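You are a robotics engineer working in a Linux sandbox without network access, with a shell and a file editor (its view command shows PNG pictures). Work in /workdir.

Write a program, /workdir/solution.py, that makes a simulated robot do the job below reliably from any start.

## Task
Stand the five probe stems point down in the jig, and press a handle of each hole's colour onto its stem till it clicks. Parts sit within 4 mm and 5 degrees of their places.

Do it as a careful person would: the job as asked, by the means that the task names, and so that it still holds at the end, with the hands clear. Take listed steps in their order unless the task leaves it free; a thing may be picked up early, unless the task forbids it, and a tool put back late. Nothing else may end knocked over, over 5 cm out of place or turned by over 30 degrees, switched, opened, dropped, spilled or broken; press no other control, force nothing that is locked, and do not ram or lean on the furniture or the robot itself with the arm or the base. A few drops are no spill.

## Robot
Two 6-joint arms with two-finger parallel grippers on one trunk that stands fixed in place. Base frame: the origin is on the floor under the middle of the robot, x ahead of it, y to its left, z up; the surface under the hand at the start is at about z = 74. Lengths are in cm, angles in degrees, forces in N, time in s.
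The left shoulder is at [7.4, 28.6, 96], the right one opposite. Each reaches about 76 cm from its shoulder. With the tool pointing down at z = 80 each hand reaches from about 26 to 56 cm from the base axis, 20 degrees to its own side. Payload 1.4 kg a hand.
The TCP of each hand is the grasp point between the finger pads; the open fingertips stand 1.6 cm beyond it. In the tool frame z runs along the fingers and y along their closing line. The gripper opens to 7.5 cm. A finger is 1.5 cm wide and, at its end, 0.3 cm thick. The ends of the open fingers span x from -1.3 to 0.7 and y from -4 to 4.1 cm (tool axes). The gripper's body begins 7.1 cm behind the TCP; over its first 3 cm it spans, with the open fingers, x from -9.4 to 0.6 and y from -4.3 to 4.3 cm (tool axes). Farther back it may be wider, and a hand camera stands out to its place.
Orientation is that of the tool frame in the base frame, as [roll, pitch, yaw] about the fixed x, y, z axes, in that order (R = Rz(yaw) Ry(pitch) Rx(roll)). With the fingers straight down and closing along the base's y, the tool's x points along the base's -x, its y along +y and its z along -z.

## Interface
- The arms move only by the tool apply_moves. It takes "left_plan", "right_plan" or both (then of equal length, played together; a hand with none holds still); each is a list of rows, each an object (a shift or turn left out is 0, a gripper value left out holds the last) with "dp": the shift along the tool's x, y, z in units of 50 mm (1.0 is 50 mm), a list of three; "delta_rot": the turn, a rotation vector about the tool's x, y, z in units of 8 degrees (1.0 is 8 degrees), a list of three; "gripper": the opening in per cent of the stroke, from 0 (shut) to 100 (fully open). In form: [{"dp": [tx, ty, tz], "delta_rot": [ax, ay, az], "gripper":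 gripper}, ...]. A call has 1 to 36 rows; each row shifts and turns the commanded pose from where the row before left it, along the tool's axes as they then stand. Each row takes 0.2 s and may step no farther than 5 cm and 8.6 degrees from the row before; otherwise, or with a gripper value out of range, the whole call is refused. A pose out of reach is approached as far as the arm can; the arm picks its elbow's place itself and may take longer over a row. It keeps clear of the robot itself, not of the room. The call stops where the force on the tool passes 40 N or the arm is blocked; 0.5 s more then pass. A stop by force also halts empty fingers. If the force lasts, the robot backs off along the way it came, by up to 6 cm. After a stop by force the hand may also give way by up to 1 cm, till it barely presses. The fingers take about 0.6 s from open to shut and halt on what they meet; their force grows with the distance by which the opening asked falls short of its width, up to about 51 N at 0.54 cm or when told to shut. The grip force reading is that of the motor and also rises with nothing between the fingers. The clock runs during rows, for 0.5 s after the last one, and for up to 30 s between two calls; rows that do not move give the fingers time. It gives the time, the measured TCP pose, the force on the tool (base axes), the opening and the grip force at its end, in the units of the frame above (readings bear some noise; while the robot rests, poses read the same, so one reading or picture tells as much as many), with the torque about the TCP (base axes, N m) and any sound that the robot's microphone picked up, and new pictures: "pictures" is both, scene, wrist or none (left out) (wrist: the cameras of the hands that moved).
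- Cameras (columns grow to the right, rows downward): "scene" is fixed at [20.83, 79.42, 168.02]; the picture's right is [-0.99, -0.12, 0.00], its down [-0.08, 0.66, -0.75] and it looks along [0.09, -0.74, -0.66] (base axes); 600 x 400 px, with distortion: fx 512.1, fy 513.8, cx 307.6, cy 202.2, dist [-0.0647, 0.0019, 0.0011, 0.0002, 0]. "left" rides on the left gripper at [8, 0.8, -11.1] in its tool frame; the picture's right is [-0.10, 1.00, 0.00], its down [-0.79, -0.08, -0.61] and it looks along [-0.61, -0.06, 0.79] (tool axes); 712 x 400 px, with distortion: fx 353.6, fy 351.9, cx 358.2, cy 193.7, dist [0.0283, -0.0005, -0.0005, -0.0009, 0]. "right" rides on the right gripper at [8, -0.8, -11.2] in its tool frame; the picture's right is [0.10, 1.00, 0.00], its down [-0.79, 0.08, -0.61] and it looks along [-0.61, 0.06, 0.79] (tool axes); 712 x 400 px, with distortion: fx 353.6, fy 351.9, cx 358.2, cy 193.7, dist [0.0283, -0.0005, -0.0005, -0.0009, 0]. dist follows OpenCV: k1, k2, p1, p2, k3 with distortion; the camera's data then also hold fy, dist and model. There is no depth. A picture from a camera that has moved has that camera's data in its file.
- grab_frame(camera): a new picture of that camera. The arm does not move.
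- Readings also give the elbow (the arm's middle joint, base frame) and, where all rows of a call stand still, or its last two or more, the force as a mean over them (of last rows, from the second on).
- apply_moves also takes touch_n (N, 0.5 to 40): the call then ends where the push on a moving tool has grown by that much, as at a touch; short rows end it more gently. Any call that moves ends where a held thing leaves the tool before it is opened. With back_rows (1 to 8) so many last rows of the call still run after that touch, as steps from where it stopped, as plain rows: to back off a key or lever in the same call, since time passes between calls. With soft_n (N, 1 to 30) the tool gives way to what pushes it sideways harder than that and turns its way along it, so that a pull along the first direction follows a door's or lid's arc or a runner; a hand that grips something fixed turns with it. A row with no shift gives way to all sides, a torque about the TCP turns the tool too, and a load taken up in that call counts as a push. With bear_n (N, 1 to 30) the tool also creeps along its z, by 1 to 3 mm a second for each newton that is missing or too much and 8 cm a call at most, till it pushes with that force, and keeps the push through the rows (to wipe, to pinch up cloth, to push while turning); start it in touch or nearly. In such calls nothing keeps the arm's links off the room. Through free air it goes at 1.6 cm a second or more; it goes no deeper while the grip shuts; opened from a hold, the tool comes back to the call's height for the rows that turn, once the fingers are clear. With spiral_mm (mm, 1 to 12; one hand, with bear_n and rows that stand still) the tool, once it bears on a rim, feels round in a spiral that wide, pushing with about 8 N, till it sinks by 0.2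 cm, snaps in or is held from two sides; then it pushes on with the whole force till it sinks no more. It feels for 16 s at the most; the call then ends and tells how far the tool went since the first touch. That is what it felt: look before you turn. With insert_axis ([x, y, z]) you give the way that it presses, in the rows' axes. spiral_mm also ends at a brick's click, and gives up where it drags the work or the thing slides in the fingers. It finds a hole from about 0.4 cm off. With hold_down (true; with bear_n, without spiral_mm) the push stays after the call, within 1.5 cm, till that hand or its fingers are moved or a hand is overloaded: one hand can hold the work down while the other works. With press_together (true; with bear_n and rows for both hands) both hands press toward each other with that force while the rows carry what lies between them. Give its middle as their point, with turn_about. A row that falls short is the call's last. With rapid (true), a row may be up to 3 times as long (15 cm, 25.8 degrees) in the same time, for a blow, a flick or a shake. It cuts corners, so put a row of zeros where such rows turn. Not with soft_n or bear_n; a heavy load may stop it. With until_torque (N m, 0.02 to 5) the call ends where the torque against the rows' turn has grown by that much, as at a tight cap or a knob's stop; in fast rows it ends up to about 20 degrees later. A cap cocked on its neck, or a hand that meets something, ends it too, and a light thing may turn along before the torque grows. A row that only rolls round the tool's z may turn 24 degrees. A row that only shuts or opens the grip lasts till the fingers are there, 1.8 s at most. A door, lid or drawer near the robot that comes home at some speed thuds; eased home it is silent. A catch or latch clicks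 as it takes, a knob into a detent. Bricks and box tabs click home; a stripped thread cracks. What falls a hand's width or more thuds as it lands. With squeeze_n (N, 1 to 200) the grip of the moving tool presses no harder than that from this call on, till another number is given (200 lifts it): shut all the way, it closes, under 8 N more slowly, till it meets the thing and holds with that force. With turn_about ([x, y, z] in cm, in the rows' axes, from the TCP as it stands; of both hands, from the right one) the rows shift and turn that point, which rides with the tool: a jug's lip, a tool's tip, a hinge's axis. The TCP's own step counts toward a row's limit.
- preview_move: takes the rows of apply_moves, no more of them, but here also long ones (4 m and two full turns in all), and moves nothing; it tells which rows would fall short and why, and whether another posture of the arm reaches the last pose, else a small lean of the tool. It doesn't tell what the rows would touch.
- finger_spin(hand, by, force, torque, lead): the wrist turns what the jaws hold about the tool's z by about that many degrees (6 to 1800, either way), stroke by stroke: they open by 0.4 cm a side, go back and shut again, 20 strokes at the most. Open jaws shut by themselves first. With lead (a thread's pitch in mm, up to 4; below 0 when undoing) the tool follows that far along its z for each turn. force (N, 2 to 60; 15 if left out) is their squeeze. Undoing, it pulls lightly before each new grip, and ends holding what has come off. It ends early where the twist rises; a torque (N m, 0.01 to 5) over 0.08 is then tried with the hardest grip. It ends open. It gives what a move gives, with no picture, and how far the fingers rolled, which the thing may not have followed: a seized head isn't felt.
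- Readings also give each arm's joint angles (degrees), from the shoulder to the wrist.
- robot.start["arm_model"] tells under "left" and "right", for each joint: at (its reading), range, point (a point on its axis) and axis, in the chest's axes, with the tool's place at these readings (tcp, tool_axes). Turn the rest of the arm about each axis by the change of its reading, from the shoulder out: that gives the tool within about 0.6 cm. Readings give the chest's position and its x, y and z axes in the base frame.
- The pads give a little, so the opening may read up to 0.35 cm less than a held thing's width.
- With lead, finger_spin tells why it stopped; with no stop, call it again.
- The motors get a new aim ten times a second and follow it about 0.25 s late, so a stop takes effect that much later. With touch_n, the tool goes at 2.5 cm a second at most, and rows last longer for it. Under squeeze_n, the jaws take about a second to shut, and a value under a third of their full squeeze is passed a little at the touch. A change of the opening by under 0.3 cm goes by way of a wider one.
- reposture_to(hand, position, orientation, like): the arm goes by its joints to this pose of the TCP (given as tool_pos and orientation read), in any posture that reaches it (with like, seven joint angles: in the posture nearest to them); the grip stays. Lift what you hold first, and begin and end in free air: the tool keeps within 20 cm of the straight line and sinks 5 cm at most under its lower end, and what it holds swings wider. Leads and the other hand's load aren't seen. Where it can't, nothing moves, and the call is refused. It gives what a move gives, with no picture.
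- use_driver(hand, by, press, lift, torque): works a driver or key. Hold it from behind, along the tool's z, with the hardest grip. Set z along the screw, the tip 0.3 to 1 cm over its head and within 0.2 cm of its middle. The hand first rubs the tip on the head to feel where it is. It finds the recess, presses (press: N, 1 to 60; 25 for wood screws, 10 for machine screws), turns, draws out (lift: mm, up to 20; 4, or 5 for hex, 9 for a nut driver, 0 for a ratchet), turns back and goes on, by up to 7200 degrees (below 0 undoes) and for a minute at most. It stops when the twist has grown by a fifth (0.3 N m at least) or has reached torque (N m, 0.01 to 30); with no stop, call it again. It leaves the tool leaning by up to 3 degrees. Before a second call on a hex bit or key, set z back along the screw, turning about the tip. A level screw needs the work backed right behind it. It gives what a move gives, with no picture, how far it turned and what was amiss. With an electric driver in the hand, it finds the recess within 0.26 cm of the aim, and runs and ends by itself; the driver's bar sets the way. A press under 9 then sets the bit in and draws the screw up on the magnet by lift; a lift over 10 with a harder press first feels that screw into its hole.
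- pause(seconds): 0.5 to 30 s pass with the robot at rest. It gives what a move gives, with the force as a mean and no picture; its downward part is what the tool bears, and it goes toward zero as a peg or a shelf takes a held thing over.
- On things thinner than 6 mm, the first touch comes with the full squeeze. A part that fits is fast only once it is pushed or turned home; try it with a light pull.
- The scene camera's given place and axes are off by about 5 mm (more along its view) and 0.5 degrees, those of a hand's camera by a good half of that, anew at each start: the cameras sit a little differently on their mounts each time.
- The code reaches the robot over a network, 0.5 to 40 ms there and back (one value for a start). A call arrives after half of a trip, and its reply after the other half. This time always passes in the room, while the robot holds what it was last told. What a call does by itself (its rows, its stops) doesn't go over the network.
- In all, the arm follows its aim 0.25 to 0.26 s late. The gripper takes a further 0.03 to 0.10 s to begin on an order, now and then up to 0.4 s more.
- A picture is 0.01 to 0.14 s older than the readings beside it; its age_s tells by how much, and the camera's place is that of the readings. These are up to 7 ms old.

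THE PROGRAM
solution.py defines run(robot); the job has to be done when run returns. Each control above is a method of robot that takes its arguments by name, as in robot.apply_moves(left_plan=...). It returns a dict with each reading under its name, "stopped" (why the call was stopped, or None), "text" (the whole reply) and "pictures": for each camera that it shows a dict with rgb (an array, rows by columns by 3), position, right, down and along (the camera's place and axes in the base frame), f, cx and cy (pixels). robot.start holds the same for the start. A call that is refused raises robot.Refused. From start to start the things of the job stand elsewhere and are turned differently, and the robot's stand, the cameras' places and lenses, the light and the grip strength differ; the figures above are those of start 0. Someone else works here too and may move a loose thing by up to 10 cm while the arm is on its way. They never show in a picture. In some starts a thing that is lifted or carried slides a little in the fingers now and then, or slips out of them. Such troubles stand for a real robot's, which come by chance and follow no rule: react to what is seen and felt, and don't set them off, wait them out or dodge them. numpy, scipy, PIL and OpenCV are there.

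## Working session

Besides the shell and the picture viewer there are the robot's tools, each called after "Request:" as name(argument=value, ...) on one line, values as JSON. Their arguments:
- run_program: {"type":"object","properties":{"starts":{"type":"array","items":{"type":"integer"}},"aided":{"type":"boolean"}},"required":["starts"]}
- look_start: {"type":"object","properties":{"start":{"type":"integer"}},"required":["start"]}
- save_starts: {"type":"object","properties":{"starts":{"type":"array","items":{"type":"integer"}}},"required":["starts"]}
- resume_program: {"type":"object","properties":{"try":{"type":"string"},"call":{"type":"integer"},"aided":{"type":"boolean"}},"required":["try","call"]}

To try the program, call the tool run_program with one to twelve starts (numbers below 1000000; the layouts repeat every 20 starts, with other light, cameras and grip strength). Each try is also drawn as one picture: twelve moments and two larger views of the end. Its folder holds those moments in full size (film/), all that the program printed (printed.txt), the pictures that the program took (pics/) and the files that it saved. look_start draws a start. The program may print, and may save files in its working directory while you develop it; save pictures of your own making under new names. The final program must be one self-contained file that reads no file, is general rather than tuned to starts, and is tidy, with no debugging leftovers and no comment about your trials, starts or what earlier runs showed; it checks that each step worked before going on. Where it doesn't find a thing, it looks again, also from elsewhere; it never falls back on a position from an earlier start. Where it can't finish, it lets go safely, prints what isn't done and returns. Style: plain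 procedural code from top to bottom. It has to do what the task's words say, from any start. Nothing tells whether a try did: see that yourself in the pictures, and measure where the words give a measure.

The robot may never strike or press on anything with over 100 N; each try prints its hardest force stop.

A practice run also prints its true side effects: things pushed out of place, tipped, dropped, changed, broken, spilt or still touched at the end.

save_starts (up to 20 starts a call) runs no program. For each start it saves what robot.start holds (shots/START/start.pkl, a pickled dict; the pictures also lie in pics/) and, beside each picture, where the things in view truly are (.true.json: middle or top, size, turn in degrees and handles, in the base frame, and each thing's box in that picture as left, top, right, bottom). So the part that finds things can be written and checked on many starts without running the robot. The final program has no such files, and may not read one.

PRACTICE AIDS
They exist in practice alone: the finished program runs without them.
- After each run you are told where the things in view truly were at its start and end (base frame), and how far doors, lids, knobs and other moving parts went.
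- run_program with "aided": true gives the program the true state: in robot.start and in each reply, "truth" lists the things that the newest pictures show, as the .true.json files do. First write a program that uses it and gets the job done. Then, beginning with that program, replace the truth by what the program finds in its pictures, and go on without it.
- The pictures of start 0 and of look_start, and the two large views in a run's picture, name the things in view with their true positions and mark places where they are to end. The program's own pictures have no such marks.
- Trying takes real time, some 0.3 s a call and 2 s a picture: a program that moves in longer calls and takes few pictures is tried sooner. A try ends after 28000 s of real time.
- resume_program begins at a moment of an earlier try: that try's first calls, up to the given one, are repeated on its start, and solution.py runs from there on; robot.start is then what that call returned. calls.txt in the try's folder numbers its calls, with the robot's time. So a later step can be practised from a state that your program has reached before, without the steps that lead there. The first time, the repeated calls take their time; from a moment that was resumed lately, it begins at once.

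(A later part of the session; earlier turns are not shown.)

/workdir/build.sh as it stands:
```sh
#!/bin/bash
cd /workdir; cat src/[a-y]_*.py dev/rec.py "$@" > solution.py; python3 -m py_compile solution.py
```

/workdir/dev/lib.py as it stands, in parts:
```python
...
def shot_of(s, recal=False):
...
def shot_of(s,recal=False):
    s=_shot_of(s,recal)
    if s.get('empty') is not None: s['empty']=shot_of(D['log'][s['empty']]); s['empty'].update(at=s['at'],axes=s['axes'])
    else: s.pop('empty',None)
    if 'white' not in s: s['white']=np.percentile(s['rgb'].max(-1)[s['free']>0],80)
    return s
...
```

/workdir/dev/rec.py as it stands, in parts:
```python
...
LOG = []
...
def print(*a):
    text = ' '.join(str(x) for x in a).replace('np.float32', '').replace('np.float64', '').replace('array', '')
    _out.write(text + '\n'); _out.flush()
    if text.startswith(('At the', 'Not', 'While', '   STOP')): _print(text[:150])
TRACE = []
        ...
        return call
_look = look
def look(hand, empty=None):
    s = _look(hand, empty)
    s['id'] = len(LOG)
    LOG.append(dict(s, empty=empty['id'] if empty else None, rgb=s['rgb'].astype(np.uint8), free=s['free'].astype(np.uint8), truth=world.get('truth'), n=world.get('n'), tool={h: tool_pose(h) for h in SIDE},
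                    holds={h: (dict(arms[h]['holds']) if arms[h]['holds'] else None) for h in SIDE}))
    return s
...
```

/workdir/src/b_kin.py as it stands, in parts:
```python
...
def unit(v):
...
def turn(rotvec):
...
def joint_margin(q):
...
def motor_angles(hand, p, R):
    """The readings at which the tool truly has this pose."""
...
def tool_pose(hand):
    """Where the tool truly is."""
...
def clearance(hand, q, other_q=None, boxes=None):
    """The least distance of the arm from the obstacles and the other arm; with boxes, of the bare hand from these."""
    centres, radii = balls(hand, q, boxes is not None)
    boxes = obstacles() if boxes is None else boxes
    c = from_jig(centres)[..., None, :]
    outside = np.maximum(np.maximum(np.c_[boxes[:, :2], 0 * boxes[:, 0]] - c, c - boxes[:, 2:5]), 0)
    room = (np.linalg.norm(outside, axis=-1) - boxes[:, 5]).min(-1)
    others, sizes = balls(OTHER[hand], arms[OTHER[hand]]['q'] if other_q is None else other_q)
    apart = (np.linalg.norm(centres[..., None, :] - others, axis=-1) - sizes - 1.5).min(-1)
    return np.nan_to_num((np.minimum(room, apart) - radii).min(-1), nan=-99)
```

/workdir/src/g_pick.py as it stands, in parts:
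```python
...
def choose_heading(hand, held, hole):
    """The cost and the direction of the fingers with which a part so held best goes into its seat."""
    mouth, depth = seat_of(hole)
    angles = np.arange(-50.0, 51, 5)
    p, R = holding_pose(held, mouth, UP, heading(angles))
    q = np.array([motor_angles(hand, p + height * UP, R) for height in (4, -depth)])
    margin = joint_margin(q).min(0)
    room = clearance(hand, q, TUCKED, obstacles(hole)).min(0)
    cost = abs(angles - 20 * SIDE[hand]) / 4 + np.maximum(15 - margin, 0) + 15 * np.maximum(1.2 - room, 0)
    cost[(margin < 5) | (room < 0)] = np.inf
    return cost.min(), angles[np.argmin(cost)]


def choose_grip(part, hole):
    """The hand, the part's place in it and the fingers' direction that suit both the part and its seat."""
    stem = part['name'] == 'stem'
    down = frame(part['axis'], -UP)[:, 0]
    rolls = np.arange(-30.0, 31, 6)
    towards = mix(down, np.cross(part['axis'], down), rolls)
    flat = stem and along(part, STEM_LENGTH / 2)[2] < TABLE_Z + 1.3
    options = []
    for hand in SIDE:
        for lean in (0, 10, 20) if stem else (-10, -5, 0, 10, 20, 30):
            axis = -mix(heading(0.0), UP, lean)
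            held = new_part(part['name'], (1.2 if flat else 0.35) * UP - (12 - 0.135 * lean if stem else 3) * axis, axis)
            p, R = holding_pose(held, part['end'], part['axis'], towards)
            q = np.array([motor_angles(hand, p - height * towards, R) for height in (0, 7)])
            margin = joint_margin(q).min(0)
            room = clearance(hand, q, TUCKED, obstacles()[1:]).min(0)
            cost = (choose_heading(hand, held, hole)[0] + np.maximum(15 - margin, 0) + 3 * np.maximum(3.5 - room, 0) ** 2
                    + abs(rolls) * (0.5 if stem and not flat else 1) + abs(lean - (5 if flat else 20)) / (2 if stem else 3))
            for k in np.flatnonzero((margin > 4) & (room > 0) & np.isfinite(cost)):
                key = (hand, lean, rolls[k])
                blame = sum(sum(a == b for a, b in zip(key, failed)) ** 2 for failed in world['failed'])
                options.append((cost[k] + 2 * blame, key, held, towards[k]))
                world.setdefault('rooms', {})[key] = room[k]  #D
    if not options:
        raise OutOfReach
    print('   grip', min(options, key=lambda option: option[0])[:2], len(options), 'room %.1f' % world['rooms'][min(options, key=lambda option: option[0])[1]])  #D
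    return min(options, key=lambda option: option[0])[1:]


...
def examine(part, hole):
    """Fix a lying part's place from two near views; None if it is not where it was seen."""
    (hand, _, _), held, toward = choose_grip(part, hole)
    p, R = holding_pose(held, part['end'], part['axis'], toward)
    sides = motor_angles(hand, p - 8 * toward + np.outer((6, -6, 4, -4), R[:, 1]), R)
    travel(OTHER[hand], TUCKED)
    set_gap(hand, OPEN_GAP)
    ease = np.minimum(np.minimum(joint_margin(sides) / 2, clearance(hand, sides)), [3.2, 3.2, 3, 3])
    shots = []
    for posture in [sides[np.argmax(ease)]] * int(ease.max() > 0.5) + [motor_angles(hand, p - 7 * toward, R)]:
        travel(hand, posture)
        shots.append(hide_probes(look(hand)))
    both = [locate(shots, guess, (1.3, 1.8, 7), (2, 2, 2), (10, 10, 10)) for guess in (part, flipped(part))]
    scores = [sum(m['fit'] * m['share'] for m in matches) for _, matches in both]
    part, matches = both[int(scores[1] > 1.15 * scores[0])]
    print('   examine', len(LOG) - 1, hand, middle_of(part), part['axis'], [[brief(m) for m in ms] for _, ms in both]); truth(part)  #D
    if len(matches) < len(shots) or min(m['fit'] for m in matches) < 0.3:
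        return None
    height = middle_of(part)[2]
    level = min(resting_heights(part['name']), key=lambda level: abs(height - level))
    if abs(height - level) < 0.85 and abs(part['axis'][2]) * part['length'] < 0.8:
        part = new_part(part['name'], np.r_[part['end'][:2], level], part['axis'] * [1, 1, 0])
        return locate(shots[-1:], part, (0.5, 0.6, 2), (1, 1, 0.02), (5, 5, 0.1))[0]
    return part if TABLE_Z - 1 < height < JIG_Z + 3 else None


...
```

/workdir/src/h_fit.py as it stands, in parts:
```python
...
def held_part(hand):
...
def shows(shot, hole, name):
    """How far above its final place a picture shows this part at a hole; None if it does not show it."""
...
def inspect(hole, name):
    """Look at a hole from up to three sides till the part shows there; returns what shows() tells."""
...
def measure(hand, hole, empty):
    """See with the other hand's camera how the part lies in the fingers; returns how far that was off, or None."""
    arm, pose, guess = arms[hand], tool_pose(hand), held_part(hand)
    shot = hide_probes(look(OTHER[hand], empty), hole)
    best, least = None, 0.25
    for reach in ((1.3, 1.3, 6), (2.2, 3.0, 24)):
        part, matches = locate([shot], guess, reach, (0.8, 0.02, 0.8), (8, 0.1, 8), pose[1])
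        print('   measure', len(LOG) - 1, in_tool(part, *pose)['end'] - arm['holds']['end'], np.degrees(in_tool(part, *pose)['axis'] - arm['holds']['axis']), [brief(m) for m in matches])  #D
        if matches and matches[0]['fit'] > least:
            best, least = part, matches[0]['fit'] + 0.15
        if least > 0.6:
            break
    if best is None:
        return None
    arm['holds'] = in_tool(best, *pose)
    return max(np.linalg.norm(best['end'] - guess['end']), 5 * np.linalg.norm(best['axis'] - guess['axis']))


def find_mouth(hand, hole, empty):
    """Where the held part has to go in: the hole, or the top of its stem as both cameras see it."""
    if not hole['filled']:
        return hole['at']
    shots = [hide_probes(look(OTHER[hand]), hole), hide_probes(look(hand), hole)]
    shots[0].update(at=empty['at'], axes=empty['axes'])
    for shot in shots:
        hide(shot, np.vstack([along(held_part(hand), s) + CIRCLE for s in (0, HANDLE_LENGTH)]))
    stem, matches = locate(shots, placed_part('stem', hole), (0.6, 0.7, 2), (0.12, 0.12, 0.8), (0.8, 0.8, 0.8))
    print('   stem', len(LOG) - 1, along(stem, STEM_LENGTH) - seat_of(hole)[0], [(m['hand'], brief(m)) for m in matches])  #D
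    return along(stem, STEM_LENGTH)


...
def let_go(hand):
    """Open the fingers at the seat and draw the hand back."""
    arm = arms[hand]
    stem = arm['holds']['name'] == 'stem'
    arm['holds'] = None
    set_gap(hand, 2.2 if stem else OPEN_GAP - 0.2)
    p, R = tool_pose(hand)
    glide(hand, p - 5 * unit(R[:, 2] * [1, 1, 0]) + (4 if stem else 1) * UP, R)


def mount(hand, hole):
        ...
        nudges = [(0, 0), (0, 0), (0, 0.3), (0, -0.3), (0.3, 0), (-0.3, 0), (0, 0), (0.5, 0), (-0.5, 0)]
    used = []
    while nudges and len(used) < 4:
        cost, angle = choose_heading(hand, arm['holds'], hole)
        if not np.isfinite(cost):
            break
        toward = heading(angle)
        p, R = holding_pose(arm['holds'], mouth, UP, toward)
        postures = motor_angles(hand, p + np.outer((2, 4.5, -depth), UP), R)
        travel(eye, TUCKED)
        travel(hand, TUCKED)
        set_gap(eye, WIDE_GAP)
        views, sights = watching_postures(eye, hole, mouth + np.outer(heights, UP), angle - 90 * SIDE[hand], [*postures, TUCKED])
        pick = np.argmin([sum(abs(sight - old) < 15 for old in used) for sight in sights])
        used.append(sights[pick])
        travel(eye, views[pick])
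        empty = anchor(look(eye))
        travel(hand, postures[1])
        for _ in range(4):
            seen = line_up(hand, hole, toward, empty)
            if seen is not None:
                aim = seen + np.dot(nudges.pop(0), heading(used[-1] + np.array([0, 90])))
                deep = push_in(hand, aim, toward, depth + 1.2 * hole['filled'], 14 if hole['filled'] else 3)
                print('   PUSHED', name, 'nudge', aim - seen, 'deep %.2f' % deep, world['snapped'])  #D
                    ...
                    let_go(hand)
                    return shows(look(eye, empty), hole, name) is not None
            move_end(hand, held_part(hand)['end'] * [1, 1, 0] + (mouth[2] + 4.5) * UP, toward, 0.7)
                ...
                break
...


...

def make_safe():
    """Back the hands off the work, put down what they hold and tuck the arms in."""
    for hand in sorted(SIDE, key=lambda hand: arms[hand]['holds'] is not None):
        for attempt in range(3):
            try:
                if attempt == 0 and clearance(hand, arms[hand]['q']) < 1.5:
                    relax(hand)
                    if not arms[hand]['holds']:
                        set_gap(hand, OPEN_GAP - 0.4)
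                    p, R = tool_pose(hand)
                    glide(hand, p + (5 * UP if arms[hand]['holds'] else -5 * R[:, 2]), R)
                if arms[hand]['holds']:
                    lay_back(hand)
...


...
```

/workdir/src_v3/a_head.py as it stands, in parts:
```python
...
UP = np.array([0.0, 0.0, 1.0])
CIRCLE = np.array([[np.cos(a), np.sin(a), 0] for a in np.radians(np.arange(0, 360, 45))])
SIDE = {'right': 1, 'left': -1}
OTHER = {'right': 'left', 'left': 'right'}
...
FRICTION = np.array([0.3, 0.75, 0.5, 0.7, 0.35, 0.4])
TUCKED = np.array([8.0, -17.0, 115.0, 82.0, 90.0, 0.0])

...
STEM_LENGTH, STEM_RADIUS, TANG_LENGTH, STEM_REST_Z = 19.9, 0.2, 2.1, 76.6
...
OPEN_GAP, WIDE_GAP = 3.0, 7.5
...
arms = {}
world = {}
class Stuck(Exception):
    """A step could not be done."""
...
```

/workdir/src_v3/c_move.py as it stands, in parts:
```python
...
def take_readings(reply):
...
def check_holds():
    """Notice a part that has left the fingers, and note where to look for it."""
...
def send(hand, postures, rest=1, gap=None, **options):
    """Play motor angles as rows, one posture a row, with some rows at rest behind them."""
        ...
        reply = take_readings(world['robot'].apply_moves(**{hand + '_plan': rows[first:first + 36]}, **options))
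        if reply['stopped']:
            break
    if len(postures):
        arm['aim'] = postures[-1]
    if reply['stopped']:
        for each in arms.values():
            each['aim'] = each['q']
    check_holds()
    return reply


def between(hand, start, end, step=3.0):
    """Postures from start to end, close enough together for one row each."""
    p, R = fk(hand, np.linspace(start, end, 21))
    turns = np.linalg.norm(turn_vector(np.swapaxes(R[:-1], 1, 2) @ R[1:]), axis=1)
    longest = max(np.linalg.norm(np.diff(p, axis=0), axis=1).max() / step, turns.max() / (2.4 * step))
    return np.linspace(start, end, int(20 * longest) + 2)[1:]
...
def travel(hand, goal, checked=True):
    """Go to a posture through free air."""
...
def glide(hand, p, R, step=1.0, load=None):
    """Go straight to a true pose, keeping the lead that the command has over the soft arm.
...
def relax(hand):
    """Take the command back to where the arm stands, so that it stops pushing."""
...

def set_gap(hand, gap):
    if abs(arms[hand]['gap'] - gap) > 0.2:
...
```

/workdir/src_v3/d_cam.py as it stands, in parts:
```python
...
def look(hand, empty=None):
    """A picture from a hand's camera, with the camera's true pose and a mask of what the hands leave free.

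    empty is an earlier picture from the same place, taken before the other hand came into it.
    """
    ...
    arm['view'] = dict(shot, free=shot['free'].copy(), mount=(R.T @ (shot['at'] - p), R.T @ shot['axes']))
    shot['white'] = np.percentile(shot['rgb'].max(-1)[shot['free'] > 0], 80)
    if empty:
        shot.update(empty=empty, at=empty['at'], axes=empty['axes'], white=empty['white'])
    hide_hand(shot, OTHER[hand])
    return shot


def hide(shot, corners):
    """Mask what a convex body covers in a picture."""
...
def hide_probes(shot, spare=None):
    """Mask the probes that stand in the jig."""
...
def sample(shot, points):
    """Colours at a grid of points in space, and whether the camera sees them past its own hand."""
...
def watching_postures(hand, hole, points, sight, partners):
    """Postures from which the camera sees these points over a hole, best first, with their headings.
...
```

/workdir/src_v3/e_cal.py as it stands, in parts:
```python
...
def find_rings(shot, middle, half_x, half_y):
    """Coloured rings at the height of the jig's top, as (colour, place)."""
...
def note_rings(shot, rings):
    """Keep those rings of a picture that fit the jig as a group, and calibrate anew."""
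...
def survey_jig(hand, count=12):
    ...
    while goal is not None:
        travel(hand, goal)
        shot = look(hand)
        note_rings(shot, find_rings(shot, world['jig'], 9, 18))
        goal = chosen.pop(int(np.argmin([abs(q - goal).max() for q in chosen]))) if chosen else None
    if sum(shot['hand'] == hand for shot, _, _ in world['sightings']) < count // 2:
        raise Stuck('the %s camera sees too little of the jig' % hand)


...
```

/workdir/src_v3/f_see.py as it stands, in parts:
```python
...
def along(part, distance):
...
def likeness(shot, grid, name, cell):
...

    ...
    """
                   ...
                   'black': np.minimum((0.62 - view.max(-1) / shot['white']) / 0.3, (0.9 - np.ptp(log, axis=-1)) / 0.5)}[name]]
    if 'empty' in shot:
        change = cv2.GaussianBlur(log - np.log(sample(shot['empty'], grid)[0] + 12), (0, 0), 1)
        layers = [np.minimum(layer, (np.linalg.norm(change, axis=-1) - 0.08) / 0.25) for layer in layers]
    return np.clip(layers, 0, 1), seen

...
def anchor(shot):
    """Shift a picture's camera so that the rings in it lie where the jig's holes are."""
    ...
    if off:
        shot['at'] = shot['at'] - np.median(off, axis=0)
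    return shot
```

```bash
cd /workdir && python3 - <<'E'
def sub(f,a,b):
    s=open(f).read(); assert s.count(a)==1,(f,a,s.count(a)); open(f,'w').write(s.replace(a,b))
sub('src/a_head.py',"TUCKED = np.array([8.0,","TUCKED = np.array([-4.0,")
# arm-arm margin: forearms and wrists keep farther off
sub('src/b_kin.py',"""    apart = (np.linalg.norm(centres[..., None, :] - others, axis=-1) - sizes - 1.5).min(-1)
""","""    margin = np.where((radii > 3)[:, None] | (sizes > 3), 4.5, 1.5)
    apart = (np.linalg.norm(centres[..., None, :] - others, axis=-1) - sizes - margin).min(-1)
""")
sub('src/c_move.py',"""        if reply['stopped']:
            break
    if len(postures):
        arm['aim'] = postures[-1]
    if reply['stopped']:
        for each in arms.values():
            each['aim'] = each['q']
    check_holds()
    return reply
""","""        if reply['stopped']:
            for each in arms.values():
                each['aim'] = each['q']
            if arm['holds']:
                take_readings(world['robot'].apply_moves(**{hand + '_plan': [{'gripper': 0}] * 3}))
            break
        if 'out of reach' in reply['text']:
            arm['aim'] = arm['q']
            take_readings(world['robot'].reposture_to(hand=hand, position=reply[hand + '_tool_pos'], orientation=reply[hand + '_orientation'],
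                                                      like=reply[hand + '_joint angles']))
            raise Stuck('the %s arm cannot go on' % hand)
    else:
        arm['aim'] = postures[-1] if len(postures) else arm['aim']
    check_holds()
    return reply
""")
sub('src/c_move.py',"""def set_gap(hand, gap):""","""def withdraw(hand, back, up):
    \"\"\"Draw the hand back and up from the work, tipping it if the arm needs that.\"\"\"
    p, R = tool_pose(hand)
    for share, tip in ((1, 0), (1, 10), (1, -10), (0.6, 0), (0.6, 15), (0.6, -15)):
        goal = p - share * back * R[:, 2] + up * UP, turn(tip * R[:, 1]) @ R
        if joint_margin(motor_angles(hand, *goal)) > 3:
            return glide(hand, *goal)
    raise Stuck('the %s hand cannot draw back' % hand)


def set_gap(hand, gap):""")
sub('src/d_cam.py',"""    shot['white'] = np.percentile(shot['rgb'].max(-1)[shot['free'] > 0], 80)
    if empty:
        shot.update(empty=empty, at=empty['at'], axes=empty['axes'], white=empty['white'])
""","""    shot['white'] = empty['white'] if empty else np.percentile(shot['rgb'].max(-1)[shot['free'] > 0], 80)
    shot['empty'] = empty
""")
sub('src/d_cam.py',"empty is an earlier picture from the same place, taken before the other hand came into it.","empty is an earlier picture from the same place, taken before the other hand brought its part.")
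sub('src/f_see.py',"""    if 'empty' in shot:
        change = cv2.GaussianBlur(log - np.log(sample(shot['empty'], grid)[0] + 12), (0, 0), 1)
        layers = [np.minimum(layer, (np.linalg.norm(change, axis=-1) - 0.08) / 0.25) for layer in layers]
""","""    if shot['empty']:
        before, known = sample(shot['empty'], grid)
        change = np.linalg.norm(cv2.GaussianBlur(log - np.log(before + 12), (0, 0), 1), axis=-1)
        layers = [np.minimum(layer, (change - 0.08) / 0.25 + 2 * ~known) for layer in layers]
""")
sub('src/f_see.py',"""    if off:
        shot['at'] = shot['at'] - np.median(off, axis=0)
    return shot
""","""    shot['shift'] = np.median(off, axis=0) if off else shot['empty']['shift'] if shot['empty'] else 0
    shot['at'] = shot['at'] - shot['shift']
    return shot
""")
sub('src/e_cal.py',"""        travel(hand, goal)
        shot = look(hand)
        note_rings(shot, find_rings(shot, world['jig'], 9, 18))
""","""        try:
            travel(hand, goal)
        except Stuck as trouble:
            print('One view of the jig is left out: %s.' % trouble)
        shot = look(hand)
        note_rings(shot, find_rings(shot, world['jig'], 9, 18))
""")
sub('src/g_pick.py',"""    q = np.array([motor_angles(hand, p + height * UP, R) for height in (4, -depth)])
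    margin = joint_margin(q).min(0)
""","""    q = np.array([motor_angles(hand, p + height * UP - back * R[..., 2], R) for height, back in ((4, 0), (-depth, 0), (0, 5))])
    margin = joint_margin(q).min(0)
""")
sub('src/g_pick.py',"abs(lean - (5 if flat else 20)) / (2 if stem else 3))","abs(lean - (5 if flat else 20)) / (2 if stem else 3) + max(-lean, 0))")
sub('src/g_pick.py',"""    if abs(height - level) < 0.85 and abs(part['axis'][2]) * part['length'] < 0.8:
""","""    if part['name'] != 'stem' or (abs(height - level) < 1 and abs(part['axis'][2]) * STEM_LENGTH < 1):
""")
sub('src/h_fit.py',"shot = hide_probes(look(OTHER[hand], empty), hole)","shot = hide_probes(anchor(look(OTHER[hand], empty)), hole)")
sub('src/h_fit.py',"""    shots = [hide_probes(look(OTHER[hand]), hole), hide_probes(look(hand), hole)]
    shots[0].update(at=empty['at'], axes=empty['axes'])
    for shot in shots:
        hide(shot,""","""    shots = [dict(anchor(look(OTHER[hand], empty)), empty=None), look(hand)]
    for shot in shots:
        hide(hide_probes(shot, hole),""")
sub('src/h_fit.py',"""    p, R = tool_pose(hand)
    glide(hand, p - 5 * unit(R[:, 2] * [1, 1, 0]) + (4 if stem else 1) * UP, R)
""","""    withdraw(hand, 5, 2.5 if stem else 0.5)
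""")
sub('src/h_fit.py',"""        postures = motor_angles(hand, p + np.outer((2, 4.5, -depth), UP), R)
        travel(eye, TUCKED)
        travel(hand, TUCKED)
        set_gap(eye, WIDE_GAP)
        views, sights = watching_postures(eye, hole, mouth + np.outer(heights, UP), angle - 90 * SIDE[hand], [*postures, TUCKED])
""","""        postures = motor_angles(hand, p + np.outer((2, 4.5, -depth), UP), R)
        waiting = motor_angles(hand, p + 4.5 * UP - np.outer((8, 7, 6, 5), R[:, 2]), R)
        waiting = waiting[np.argmax(np.minimum(joint_margin(waiting), 8))]
        travel(eye, TUCKED)
        travel(hand, waiting)
        set_gap(eye, WIDE_GAP)
        views, sights = watching_postures(eye, hole, mouth + np.outer(heights, UP), angle - 90 * SIDE[hand], [*postures, waiting])
""")
sub('src/h_fit.py',"""        travel(eye, views[pick])
        empty = anchor(look(eye))
""","""        travel(eye, views[pick])
        send(eye, [], 5)
        empty = anchor(look(eye))
        hide(empty, np.vstack([along(held_part(hand), s) + 1.8 * CIRCLE for s in (-1, arm['holds']['length'] + 1)]))
""")
sub('src/h_fit.py',"return shows(look(eye, empty), hole, name) is not None","return shows(anchor(look(eye, empty)), hole, name) is not None")
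sub('src/h_fit.py',"""                if attempt == 0 and clearance(hand, arms[hand]['q']) < 1.5:
                    relax(hand)
                    if not arms[hand]['holds']:
                        set_gap(hand, OPEN_GAP - 0.4)
                    p, R = tool_pose(hand)
                    glide(hand, p + (5 * UP if arms[hand]['holds'] else -5 * R[:, 2]), R)
""","""                if attempt or clearance(hand, arms[hand]['q']) < 1.5:
                    relax(hand)
                    if not arms[hand]['holds']:
                        set_gap(hand, OPEN_GAP - 0.4)
                    withdraw(hand, *((0, 5) if arms[hand]['holds'] else (5, 1)))
""")
sub('src/h_fit.py',"""    make_safe()
    inspect(world['holes'][2], world['holes'][2]['colour'])
""","""    make_safe()
    try:
        inspect(world['holes'][2], world['holes'][2]['colour'])
    except Stuck:
        pass
""")
sub('dev/lib.py',"""    if s.get('empty') is not None: s['empty']=shot_of(D['log'][s['empty']]); s['empty'].update(at=s['at'],axes=s['axes'])
    else: s.pop('empty',None)
""","""    if s.get('empty') is not None: s['empty']=shot_of(D['log'][s['empty']])
    else: s['empty']=None
""")
sub('dev/rec.py',"""    LOG.append(dict(s, empty=""","""    SHOTS.append(s)
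    for old in SHOTS[-6:-1]: LOG[old['id']].update(at=old['at'], free=old['free'].astype(np.uint8))
    del SHOTS[:-6]
    LOG.append(dict(s, empty=""")
sub('dev/rec.py',"_look = look\n","_look = look; SHOTS = []\n")
sub('dev/rec.py',"'While', '   STOP')","'While', 'One view', '   STOP')")
E
grep -n "empty" src/e_cal.py; cd dev; python3 t15.py 0 | cut -d'|' -f5-; cd ..; ./build.sh dev/full.py
```

```text
 ste r20/-6 r3.6 | bla r10/+0 r6.5 | blu r20/+0 r3.7 | gre r0/-12 r2.1 [-8.5  16.45] | yel r10/+0 r7.3 | red r0/+0 r3.5
 ste r20/-6 r1.7 | bla l20/+0 r1.9 | blu l30/+0 r7.3 | gre l0/+0 r1.3 [-7.5  13.75] | yel l30/+0 r4.7 | red r-5/+0 r2.0
 ste r20/-6 r3.6 | bla r10/+0 r7.6 | blu r10/+0 r10.4 | gre r10/-12 r2.9 [-8.4   2.65] | yel r10/+0 r11.0 | red r0/+0 r3.9
 ste r20/-6 r3.4 | bla r0/+0 r6.5 | blu r10/+0 r8.1 | gre r0/-18 r2.6 [-9.1  14.15] | yel r10/+0 r8.0 | red r0/+0 r3.0
 ste r20/-18 r2.7 | bla l20/+0 r2.6 | blu l20/+0 r9.6 | gre l0/+0 r1.1 [-7.3  13.55] | yel l20/+0 r6.2 | red l0/+0 r1.2
 ste r20/-12 r2.4 | bla l20/+0 r5.1 | blu l30/+0 r7.0 | gre l20/+0 r0.8 [-7.5   7.55] | yel l20/+0 r7.5 | red l20/+0 r3.8
 ste r20/-6 r2.7 | bla r10/+0 r7.5 | blu r20/+0 r7.9 | gre r0/-6 r2.7 [-9.2  11.85] | yel r10/+0 r10.9 | red r0/+0 r4.8
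 ste r20/-6 r3.5 | bla l20/+0 r2.8 | blu l20/+0 r10.1 | gre l0/-24 r2.7 [-7.7   2.75] | yel l20/+0 r6.5 | red l0/-6 r2.6
 ste r20/-24 r2.7 | bla l20/+0 r4.0 | blu l20/+0 r10.0 | gre l-5/+0 r1.0 [-8.7  15.05] | yel l20/+0 r7.0 | red l0/-6 r2.2
 ste r20/-6 r2.6 | bla l10/+0 r2.9 | blu l20/+0 r6.7 | gre l0/-12 r1.7 [-7.5   9.65] | yel l20/+0 r3.6 | red l20/+0 r2.5
 ste r20/-12 r3.3 | bla r10/+0 r7.6 | blu r10/+0 r10.8 | gre r0/-6 r2.5 [-8.2   6.25] | yel r10/+0 r9.7 | red l20/+0 r3.2
 ste r20/-6 r1.6 | bla l20/+0 r4.1 | blu l20/+0 r10.3 | gre l20/-6 r1.3 [-6.9   9.35] | yel l20/+0 r7.1 | red l10/+0 r3.4
 ste r20/+0 r3.1 | bla l10/+0 r3.1 | blu l20/+0 r7.4 | gre l20/+0 r1.1 [-8.8  10.15] | yel l20/+0 r4.3 | red l10/+0 r3.4
 ste r20/-12 r2.2 | bla l20/+0 r3.0 | blu l20/+0 r8.7 | gre l20/+0 r1.9 [-8.7   9.95] | yel l20/+0 r5.8 | red l10/+0 r3.2
 ste r20/+0 r3.2 | bla l30/+0 r4.8 | blu l30/+0 r5.0 | gre l10/+0 r2.4 [-8.9  10.15] | yel l30/+0 r7.7 | red l20/+0 r2.6
 ste r20/-6 r2.6 | bla r10/+0 r3.9 | blu r20/+0 r2.8 | gre r0/-12 r3.5 [-8.5  16.25] | yel r10/+0 r5.6 | red r0/-6 r5.7
 ste r20/-12 r2.4 | bla l10/+0 r3.3 | blu l20/+0 r7.4 | gre l0/-12 r1.7 [-7.4   9.55] | yel l20/+0 r4.2 | red l20/+0 r2.6
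 ste r20/-6 r1.6 | bla r0/+0 r3.5 | blu r10/+0 r9.6 | gre r0/-6 r1.6 [-7.1  13.05] | yel r10/+0 r6.1 | red r-5/+0 r2.5
 ste r20/-18 r1.3 | bla l20/+0 r6.7 | blu r-5/+0 r3.4 | gre l10/+0 r1.7 [-7.4  10.25] | yel l30/+0 r9.1 | red l20/+0 r3.3
 ste r20/-6 r1.9 | bla r10/+0 r6.0 | blu r20/+0 r10.3 | gre r0/+0 r2.5 [-8.3  11.45] | yel r20/+0 r9.0 | red r10/+0 r2.8
```

```bash
cd /workdir && ls && wc -l src/*.py && cat build.sh && cat dev/full.py && ls runs | tail -20
```

```text
__pycache__
build.sh
dev
pics
runs
shots
solution.py
src
src_v1
src_v2
src_v3
start0
v
   51 src/a_head.py
  153 src/b_kin.py
  151 src/c_move.py
  142 src/d_cam.py
  144 src/e_cal.py
  176 src/f_see.py
  230 src/g_pick.py
  266 src/h_fit.py
 1313 total
#!/bin/bash
cd /workdir; cat src/[a-y]_*.py dev/rec.py "$@" > solution.py; python3 -m py_compile solution.py

def run(robot):
    try:
        job(robot)
    finally:
        dump()
023_start4
023_start5
023_start6
024_start1
024_start2
024_start7
024_start8
025_start10
025_start11
025_start12
025_start13
025_start14
025_start15
025_start16
025_start17
025_start18
025_start19
025_start28
025_start9
026_start10
```

```bash
cd /workdir && cat src/a_head.py src/b_kin.py src/c_move.py
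```

```text
"""Stand five probe stems in the jig and press the matching handle onto each.

Lengths are in cm, angles in degrees. The arms first calibrate themselves on the jig's rings;
every part is then placed by comparing it with its seat in the hand cameras' pictures.
"""
import cv2
import numpy as np
from scipy.spatial.transform import Rotation

UP = np.array([0.0, 0.0, 1.0])
CIRCLE = np.array([[np.cos(a), np.sin(a), 0] for a in np.radians(np.arange(0, 360, 45))])
SIDE = {'right': 1, 'left': -1}
OTHER = {'right': 'left', 'left': 'right'}
COLOURS = ('red', 'yellow', 'green', 'blue', 'black')

# The arm: link lengths, joint ranges, play in the gears and the tucked-in posture.
SHOULDER, UPPER_ARM, FOREARM, ELBOW_BEND, WRIST, HAND, CRANK = 2.0, 26.4, 25.23, 13.75, 7.4, 16.62, 4.42
JOINT_RANGE = np.array([[-148, -30, 30, -88, 2, -118], [173, 118, 172, 88, 178, 118]], float)
PLAY = np.array([0.13, 0.05, 0.0, 0.06, 0.08, 0.06])
STIFFNESS = np.radians([80, 80, 80, 10, 10, 10])
FRICTION = np.array([0.3, 0.75, 0.5, 0.7, 0.35, 0.4])
TUCKED = np.array([-4.0, -17.0, 115.0, 82.0, 90.0, 0.0])

# What is calibrated for each arm: six joint offsets, the sag of four joints, the camera's mount.
CAL_USUAL = np.array([0] * 6 + [0.6, 0.4, 0.8, 2.0] + [0] * 6, float)
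CAL_SPREAD = np.array([1.5, 1, 1, 2, 2, 2.5] + [0.3, 0.3, 0.4, 0.6] + [0.3] * 6)

# The parts.
TABLE_Z, JIG_Z, HOLE_PITCH, HOLE_DEPTH, RING_RADII = 74.0, 79.4, 4.8, 4.45, (0.72, 1.28)
STEM_LENGTH, STEM_RADIUS, TANG_LENGTH, STEM_REST_Z = 19.9, 0.2, 2.1, 76.6
HANDLE_LENGTH, HANDLE_RADIUS, HANDLE_REST_Z, BORE_DEPTH = 6.6, 0.9, 75.7, 2.45
OPEN_GAP, WIDE_GAP = 3.0, 7.5
STEM_OUTLINE = np.array([[0, 1.5, STEM_LENGTH], [0.04, STEM_RADIUS, STEM_RADIUS]])
HANDLE_OUTLINE = np.array([[0, 0.15, 0.6, 0.9, 2.0, 3.8, 6.0, HANDLE_LENGTH], [0.85, 0.98, 0.98, 0.77, 0.78, 0.9, 0.9, 0.6]])

# Boxes that the arms keep out of, around the jig's middle: (back, right, front, left, top).
KEEP_OUT = np.array([[-30, -45, 60, 80, 77], [-2.1, -12.3, 2.1, 12.3, JIG_Z], [-5.3, 23.7, 4, 70, 83],
                     [7, -45, 60, 80, 82], [11, -45, 60, 80, 92], [15, -45, 60, 80, 102], [-20, -99, 60, -42.5, 126]])
BODY = np.array([-40, -99, 15, 99, 85])

arms = {}
world = {}


class Stuck(Exception):
    """A step could not be done."""


class OutOfReach(Exception):
    """No hand can take a part as it lies."""


# ---------------------------------------------------------------- geometry

def unit(v):
    v = np.asarray(v, float)
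    return v / np.linalg.norm(v, axis=-1, keepdims=True)


def heading(degrees):
    a = np.radians(degrees)
    return np.stack([np.cos(a), np.sin(a), 0 * a], -1)


def mix(a, b, degrees):
    """Direction a turned towards the perpendicular direction b."""
    t = np.radians(degrees)[..., None]
    return np.cos(t) * a + np.sin(t) * b


def turn(rotvec):
    return Rotation.from_rotvec(rotvec, degrees=True).as_matrix()


def turn_vector(R):
    return Rotation.from_matrix(R).as_rotvec(degrees=True)


def frame(z, x):
    z, x = np.broadcast_arrays(unit(z), x)
    x = unit(x - z * np.sum(x * z, -1, keepdims=True))
    return np.stack([x, np.cross(z, x), z], -1)


def chain(hand, q):
    """TCP, tool axes, joint places and joint axes for joint angles q (any leading shape)."""
    s = SIDE[hand]
    ahead = heading(s * q[..., 0])
    across = np.cross(UP, ahead)
    pitch = q[..., 1] + q[..., 2] + q[..., 3]
    shoulder = np.array([6, -30 * s, 96]) + SHOULDER * ahead
    elbow = shoulder + UPPER_ARM * mix(UP, ahead, q[..., 1])
    wrist = elbow + FOREARM * mix(UP, ahead, q[..., 1] + q[..., 2] - ELBOW_BEND)
    cross = wrist + WRIST * mix(UP, ahead, pitch)
    z = mix(mix(UP, ahead, pitch), across, s * (90 - q[..., 4]))
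    under = mix(UP, ahead, pitch + 90)
    x = mix(under, np.cross(z, under), s * q[..., 5])
    return (cross + HAND * z + CRANK * x, np.stack([x, np.cross(z, x), z], -1),
            np.stack([shoulder, elbow, wrist, cross], -2), np.stack([across, across, across, s * under], -2))


def fk(hand, q):
    return chain(hand, q)[:2]


def ik(hand, p, R):
    """Joint angles for a tool pose; NaN where it lies too far away."""
    s = SIDE[hand]
    x, z = R[..., 0], R[..., 2]
    cross = p - HAND * z - CRANK * x - [6, -30 * s, 96]
    swing = np.degrees(np.arctan2(cross[..., 1], cross[..., 0]))
    ahead = heading(swing)
    pitch = (np.degrees(np.arctan2(np.sum(z * ahead, -1), z[..., 2])) + 45) % 360 - 45
    yaw = np.degrees(np.arcsin(np.clip(np.sum(z * np.cross(UP, ahead), -1), -1, 1)))
    under = mix(UP, ahead, pitch + 90)
    roll = np.degrees(np.arctan2(np.sum(np.cross(under, x) * z, -1), np.sum(under * x, -1)))
    wrist = cross - WRIST * mix(UP, ahead, pitch)
    out, high = np.sum(wrist * ahead, -1) - SHOULDER, wrist[..., 2]
    cos = (out ** 2 + high ** 2 - UPPER_ARM ** 2 - FOREARM ** 2) / (2 * UPPER_ARM * FOREARM)
    bend = np.arccos(np.where(abs(cos) < 1, cos, np.nan))
    lift = np.degrees(np.arctan2(out, high) - np.arctan2(FOREARM * np.sin(bend), UPPER_ARM + FOREARM * np.cos(bend)))
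    elbow = np.degrees(bend) + ELBOW_BEND
    return np.stack([s * swing, lift, elbow, pitch - lift - elbow, 90 - s * yaw, s * roll], -1)


def joint_margin(q):
    return np.nan_to_num(np.minimum(q - JOINT_RANGE[0], JOINT_RANGE[1] - q).min(-1), nan=-99)


def joint_error(hand, q, cal):
    """How far the links stand from the motors' readings: fixed offsets and sag under the hand's weight."""
    p, R, places, axes = chain(hand, q)
    lever = (p + R @ [-CRANK, 0, -12])[..., None, :] - places
    load = -np.cross(axes, lever)[..., 2] / 30
    sag = cal[..., 6:10] * load
    return cal[..., :6] + np.pad(sag, [(0, 0)] * (sag.ndim - 1) + [(1, 1)])


def motor_angles(hand, p, R):
    """The readings at which the tool truly has this pose."""
    links = ik(hand, np.asarray(p, float), R)
    return links - joint_error(hand, links - arms[hand]['cal'][:6], arms[hand]['cal'])


def link_angles(hand, q):
    return q + joint_error(hand, q, arms[hand]['cal'])


def tool_pose(hand):
    """Where the tool truly is."""
    arm = arms[hand]
    return fk(hand, link_angles(hand, arm['q']) + arm['play'])


def balls(hand, q, bare=False):
    """Balls (centres, radii) that cover the arm, the hand and what it holds; bare: the hand just opened."""
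    arm = arms[hand]
    p, R, places, axes = chain(hand, link_angles(hand, q))
    half = (OPEN_GAP if bare else arm['gap']) / 2
    own = [(x, s * (half + y), z, r) for s in (1, -1) for x, y, z, r in
           ((-0.3, 0, 0.7, 0.9), (-0.6, 0.2, -1.5, 1.25), (-2.6, 0, -2, 1.2), (-0.8, 0.6, -4, 1.6), (-4, 0.3, -4.5, 1.8),
            (-1.2, 1, -7.5, 2.3), (-7.4, 0.5, -8.3, 2.2))]
    own += [(x, y, -8.4, 1.75) for x in np.linspace(-8.6, -0.2, 5) for y in (3.2, -3.2)]
    own += [(-CRANK, 0, -12.5, 3.4), (-CRANK, 0, -17, 3.6), (3.5, 0, -11.7, 1.5), (8.6, 0, -12, 2.0)]
    if arm['holds'] and not bare:
        part = arm['holds']
        own += [(*(part['end'] + k * part['axis']), part['radius'] + 0.2) for k in np.linspace(0, part['length'], 14)]
    own = np.array(own)
    elbow, wrist, cross = (places[..., k, :] for k in (1, 2, 3))
    limbs = [elbow + k * (wrist - elbow) for k in (0, 0.25, 0.5, 0.75, 1)] + [cross - SIDE[hand] * 4.5 * axes[..., 3, :]]
    centres = np.concatenate([p[..., None, :] + own[:, :3] @ np.swapaxes(R, -1, -2), np.stack(limbs, -2)], -2)
    return centres, np.r_[own[:, 3], 5, 4, 4, 4, 4.2, 3.6]


def probes(spare=None):
    """What stands in the jig, as (foot, height of the top, radius); the hole spare is left out."""
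    top = JIG_Z - HOLE_DEPTH + STEM_LENGTH
    return [(hole['at'], top + hole['capped'] * (HANDLE_LENGTH - BORE_DEPTH), 1.2 if hole['capped'] else 0.45)
            for hole in world['holes'] if hole['filled'] and hole is not spare]


def from_jig(points):
    """Points as seen from the table under the jig's middle, with y along its row of holes."""
    return (points - np.r_[world['jig'][:2], 0]) @ turn((world['jig'][3] - 90) * UP)


def obstacles(spare=None):
    """Boxes with rounded edges around the jig, the table first: (back, right, front, left, top, rounding)."""
    boxes = np.vstack([KEEP_OUT, BODY - np.r_[world['jig'][:2], world['jig'][:2], 0]])
    poles = [np.r_[np.tile(from_jig(at)[:2], 2), top - radius / 2, radius] for at, top, radius in probes(spare)]
    return np.vstack([np.c_[boxes, 0 * boxes[:, 0]], *poles])


def clearance(hand, q, other_q=None, boxes=None):
    """The least distance of the arm from the obstacles and the other arm; with boxes, of the bare hand from these."""
    centres, radii = balls(hand, q, boxes is not None)
    boxes = obstacles() if boxes is None else boxes
    c = from_jig(centres)[..., None, :]
    outside = np.maximum(np.maximum(np.c_[boxes[:, :2], 0 * boxes[:, 0]] - c, c - boxes[:, 2:5]), 0)
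    room = (np.linalg.norm(outside, axis=-1) - boxes[:, 5]).min(-1)
    others, sizes = balls(OTHER[hand], arms[OTHER[hand]]['q'] if other_q is None else other_q)
    margin = np.where((radii > 3)[:, None] | (sizes > 3), 4.5, 1.5)
    apart = (np.linalg.norm(centres[..., None, :] - others, axis=-1) - sizes - margin).min(-1)
    return np.nan_to_num((np.minimum(room, apart) - radii).min(-1), nan=-99)

# ---------------------------------------------------------------- moving

def take_readings(reply):
    for hand, arm in arms.items():
        R = Rotation.from_euler('xyz', reply[hand + '_orientation'], degrees=True).as_matrix()
        q = ik(hand, np.array(reply[hand + '_tool_pos'], float), R)
        if np.isnan(q).any():
            q = np.delete(reply[hand + '_joint angles'], 2)
        arm['play'] = np.clip(arm['play'] - (q - arm.get('q', q)), -PLAY, PLAY)
        arm.update(q=q, gap=reply[hand + '_finger_gap'], force=np.array(reply[hand + '_ft_force']))
    world['snapped'] |= any(sound in str(reply.get('heard')) for sound in ('snap', 'click'))
    return reply


def check_holds():
    """Notice a part that has left the fingers, and note where to look for it."""
    for hand, arm in arms.items():
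        if arm['holds'] and arm['gap'] < 0.6 * arm['holds']['radius']:
            world['likely'][arm['holds']['name']] = tool_pose(hand)[0][:2]
            arm['holds'] = None
            raise Stuck('the part slipped out of the %s hand' % hand)


def send(hand, postures, rest=1, gap=None, **options):
    """Play motor angles as rows, one posture a row, with some rows at rest behind them."""
    arm = arms[hand]
    p, R = fk(hand, np.vstack([arm['aim'], *postures]))
    rows = [{'dp': (R[k].T @ (p[k + 1] - p[k]) / 5).tolist(), 'delta_rot': (turn_vector(R[k].T @ R[k + 1]) / 8).tolist()}
            for k in range(len(postures))] + [{'dp': [0, 0, 0]} for _ in range(rest)]
    if gap is not None:
        rows[0]['gripper'] = float(np.clip(gap / 7.5 * 100, 0, 100))
    for first in range(0, len(rows), 36):
        reply = take_readings(world['robot'].apply_moves(**{hand + '_plan': rows[first:first + 36]}, **options))
        if reply['stopped']:
            for each in arms.values():
                each['aim'] = each['q']
            if arm['holds']:
                take_readings(world['robot'].apply_moves(**{hand + '_plan': [{'gripper': 0}] * 3}))
            break
        if 'out of reach' in reply['text']:
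            arm['aim'] = arm['q']
            take_readings(world['robot'].reposture_to(hand=hand, position=reply[hand + '_tool_pos'], orientation=reply[hand + '_orientation'],
                                                      like=reply[hand + '_joint angles']))
            raise Stuck('the %s arm cannot go on' % hand)
    else:
        arm['aim'] = postures[-1] if len(postures) else arm['aim']
    check_holds()
    return reply


def between(hand, start, end, step=3.0):
    """Postures from start to end, close enough together for one row each."""
    p, R = fk(hand, np.linspace(start, end, 21))
    turns = np.linalg.norm(turn_vector(np.swapaxes(R[:-1], 1, 2) @ R[1:]), axis=1)
    longest = max(np.linalg.norm(np.diff(p, axis=0), axis=1).max() / step, turns.max() / (2.4 * step))
    return np.linspace(start, end, int(20 * longest) + 2)[1:]


def route(hand, start, goal):
    """Corners of a free way from one posture to another."""
    def free(a, b):
        path = np.linspace(a, b, int(abs(b - a).max() / 2.5) + 2)
        from_ends = np.minimum(abs(path - start).max(1) / 8 + at_ends[0], abs(path - goal).max(1) / 8 + at_ends[1])
        return (clearance(hand, path) >= np.minimum(2.0, from_ends - 0.3)).all()

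    at_ends = clearance(hand, np.array([start, goal]))
    if free(start, goal):
        return [goal]
    rng = np.random.default_rng(0)
    vias = start + rng.uniform(0, 1, (900, 1)) * (goal - start) + rng.normal(size=(900, 6)) * rng.uniform(3, 30, (900, 1))
    vias = vias[(joint_margin(vias) > 5) & (clearance(hand, vias) > 2.5)]
    vias = vias[np.argsort(np.linalg.norm(vias - start, axis=1) + np.linalg.norm(vias - goal, axis=1))][:150]
    leaving, arriving = [], []
    for via in vias:
        out, home = free(start, via), free(via, goal)
        if out and home:
            return [via, goal]
        leaving += [via] * int(out)
        arriving += [via] * int(home)
    for first in leaving[:10]:
        for second in arriving[:10]:
            if free(first, second):
                return [first, second, goal]
    raise Stuck('no free way for the %s arm' % hand)


def travel(hand, goal, checked=True):
    """Go to a posture through free air."""
    arm = arms[hand]
    if max(abs(arm['aim'] - goal).max(), abs(arm['q'] - goal).max() - 7) < 0.1:
        return
    for _ in range(3):
        corners = [arm['aim']] + (route(hand, arm['q'], goal) if checked else [goal])
        reply = send(hand, np.vstack([between(hand, a, b) for a, b in zip(corners, corners[1:])]), 2)
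        if abs(arm['q'] - goal).max() < 7 and not reply['stopped']:
            return
        send(hand, [], 3)
    raise Stuck('the %s arm does not get where it is sent' % hand)


def glide(hand, p, R, step=1.0, load=None):
    """Go straight to a true pose, keeping the lead that the command has over the soft arm.

    In free air the lead is made to overcome the joints' friction; in touch, load is added to it.
    """
    arm = arms[hand]
    p0, R0 = tool_pose(hand)
    spin = turn_vector(R0.T @ R)
    n = int(max(np.linalg.norm(p - p0) / step, np.linalg.norm(spin) / (2 * step))) + 1
    share = np.arange(1, n + 1)[:, None] / n
    path = motor_angles(hand, p0 + share * (p - p0), R0 @ turn(share * spin))
    lead = arm['aim'] - arm['q']
    if load is None:
        wanted = path[-1] - arm['q'] - arm['play']
        way = np.sign(wanted) * (abs(wanted) > 0.12)
        lead = np.clip(np.where(way, way * np.maximum(way * lead, FRICTION), lead), -2.5, 2.5)
    else:
        lead = lead + load
    path += lead - arm['play']
    if joint_margin(path).min() < 0:
        raise Stuck('a pose is out of reach of the %s arm' % hand)
    return send(hand, np.vstack([between(hand, arm['aim'], path[0], 1.5), path[1:]]))


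def lead_for(hand, force, point):
    """The lead of the command that makes the soft joints push with this force at a point of the tool."""
    p, R = fk(hand, arms[hand]['q'] + np.vstack([np.zeros(6), 0.01 * np.eye(6)]))
    places = (p + R @ point) / 100
    return (places[1:] - places[0]) @ force / np.radians(0.01) / STIFFNESS


def relax(hand):
    """Take the command back to where the arm stands, so that it stops pushing."""
    return send(hand, between(hand, arms[hand]['aim'], arms[hand]['q'], 1.0))


def withdraw(hand, back, up):
    """Draw the hand back and up from the work, tipping it if the arm needs that."""
    p, R = tool_pose(hand)
    for share, tip in ((1, 0), (1, 10), (1, -10), (0.6, 0), (0.6, 15), (0.6, -15)):
        goal = p - share * back * R[:, 2] + up * UP, turn(tip * R[:, 1]) @ R
        if joint_margin(motor_angles(hand, *goal)) > 3:
            return glide(hand, *goal)
    raise Stuck('the %s hand cannot draw back' % hand)


def set_gap(hand, gap):
    if abs(arms[hand]['gap'] - gap) > 0.2:
        send(hand, [], 3, gap)
```

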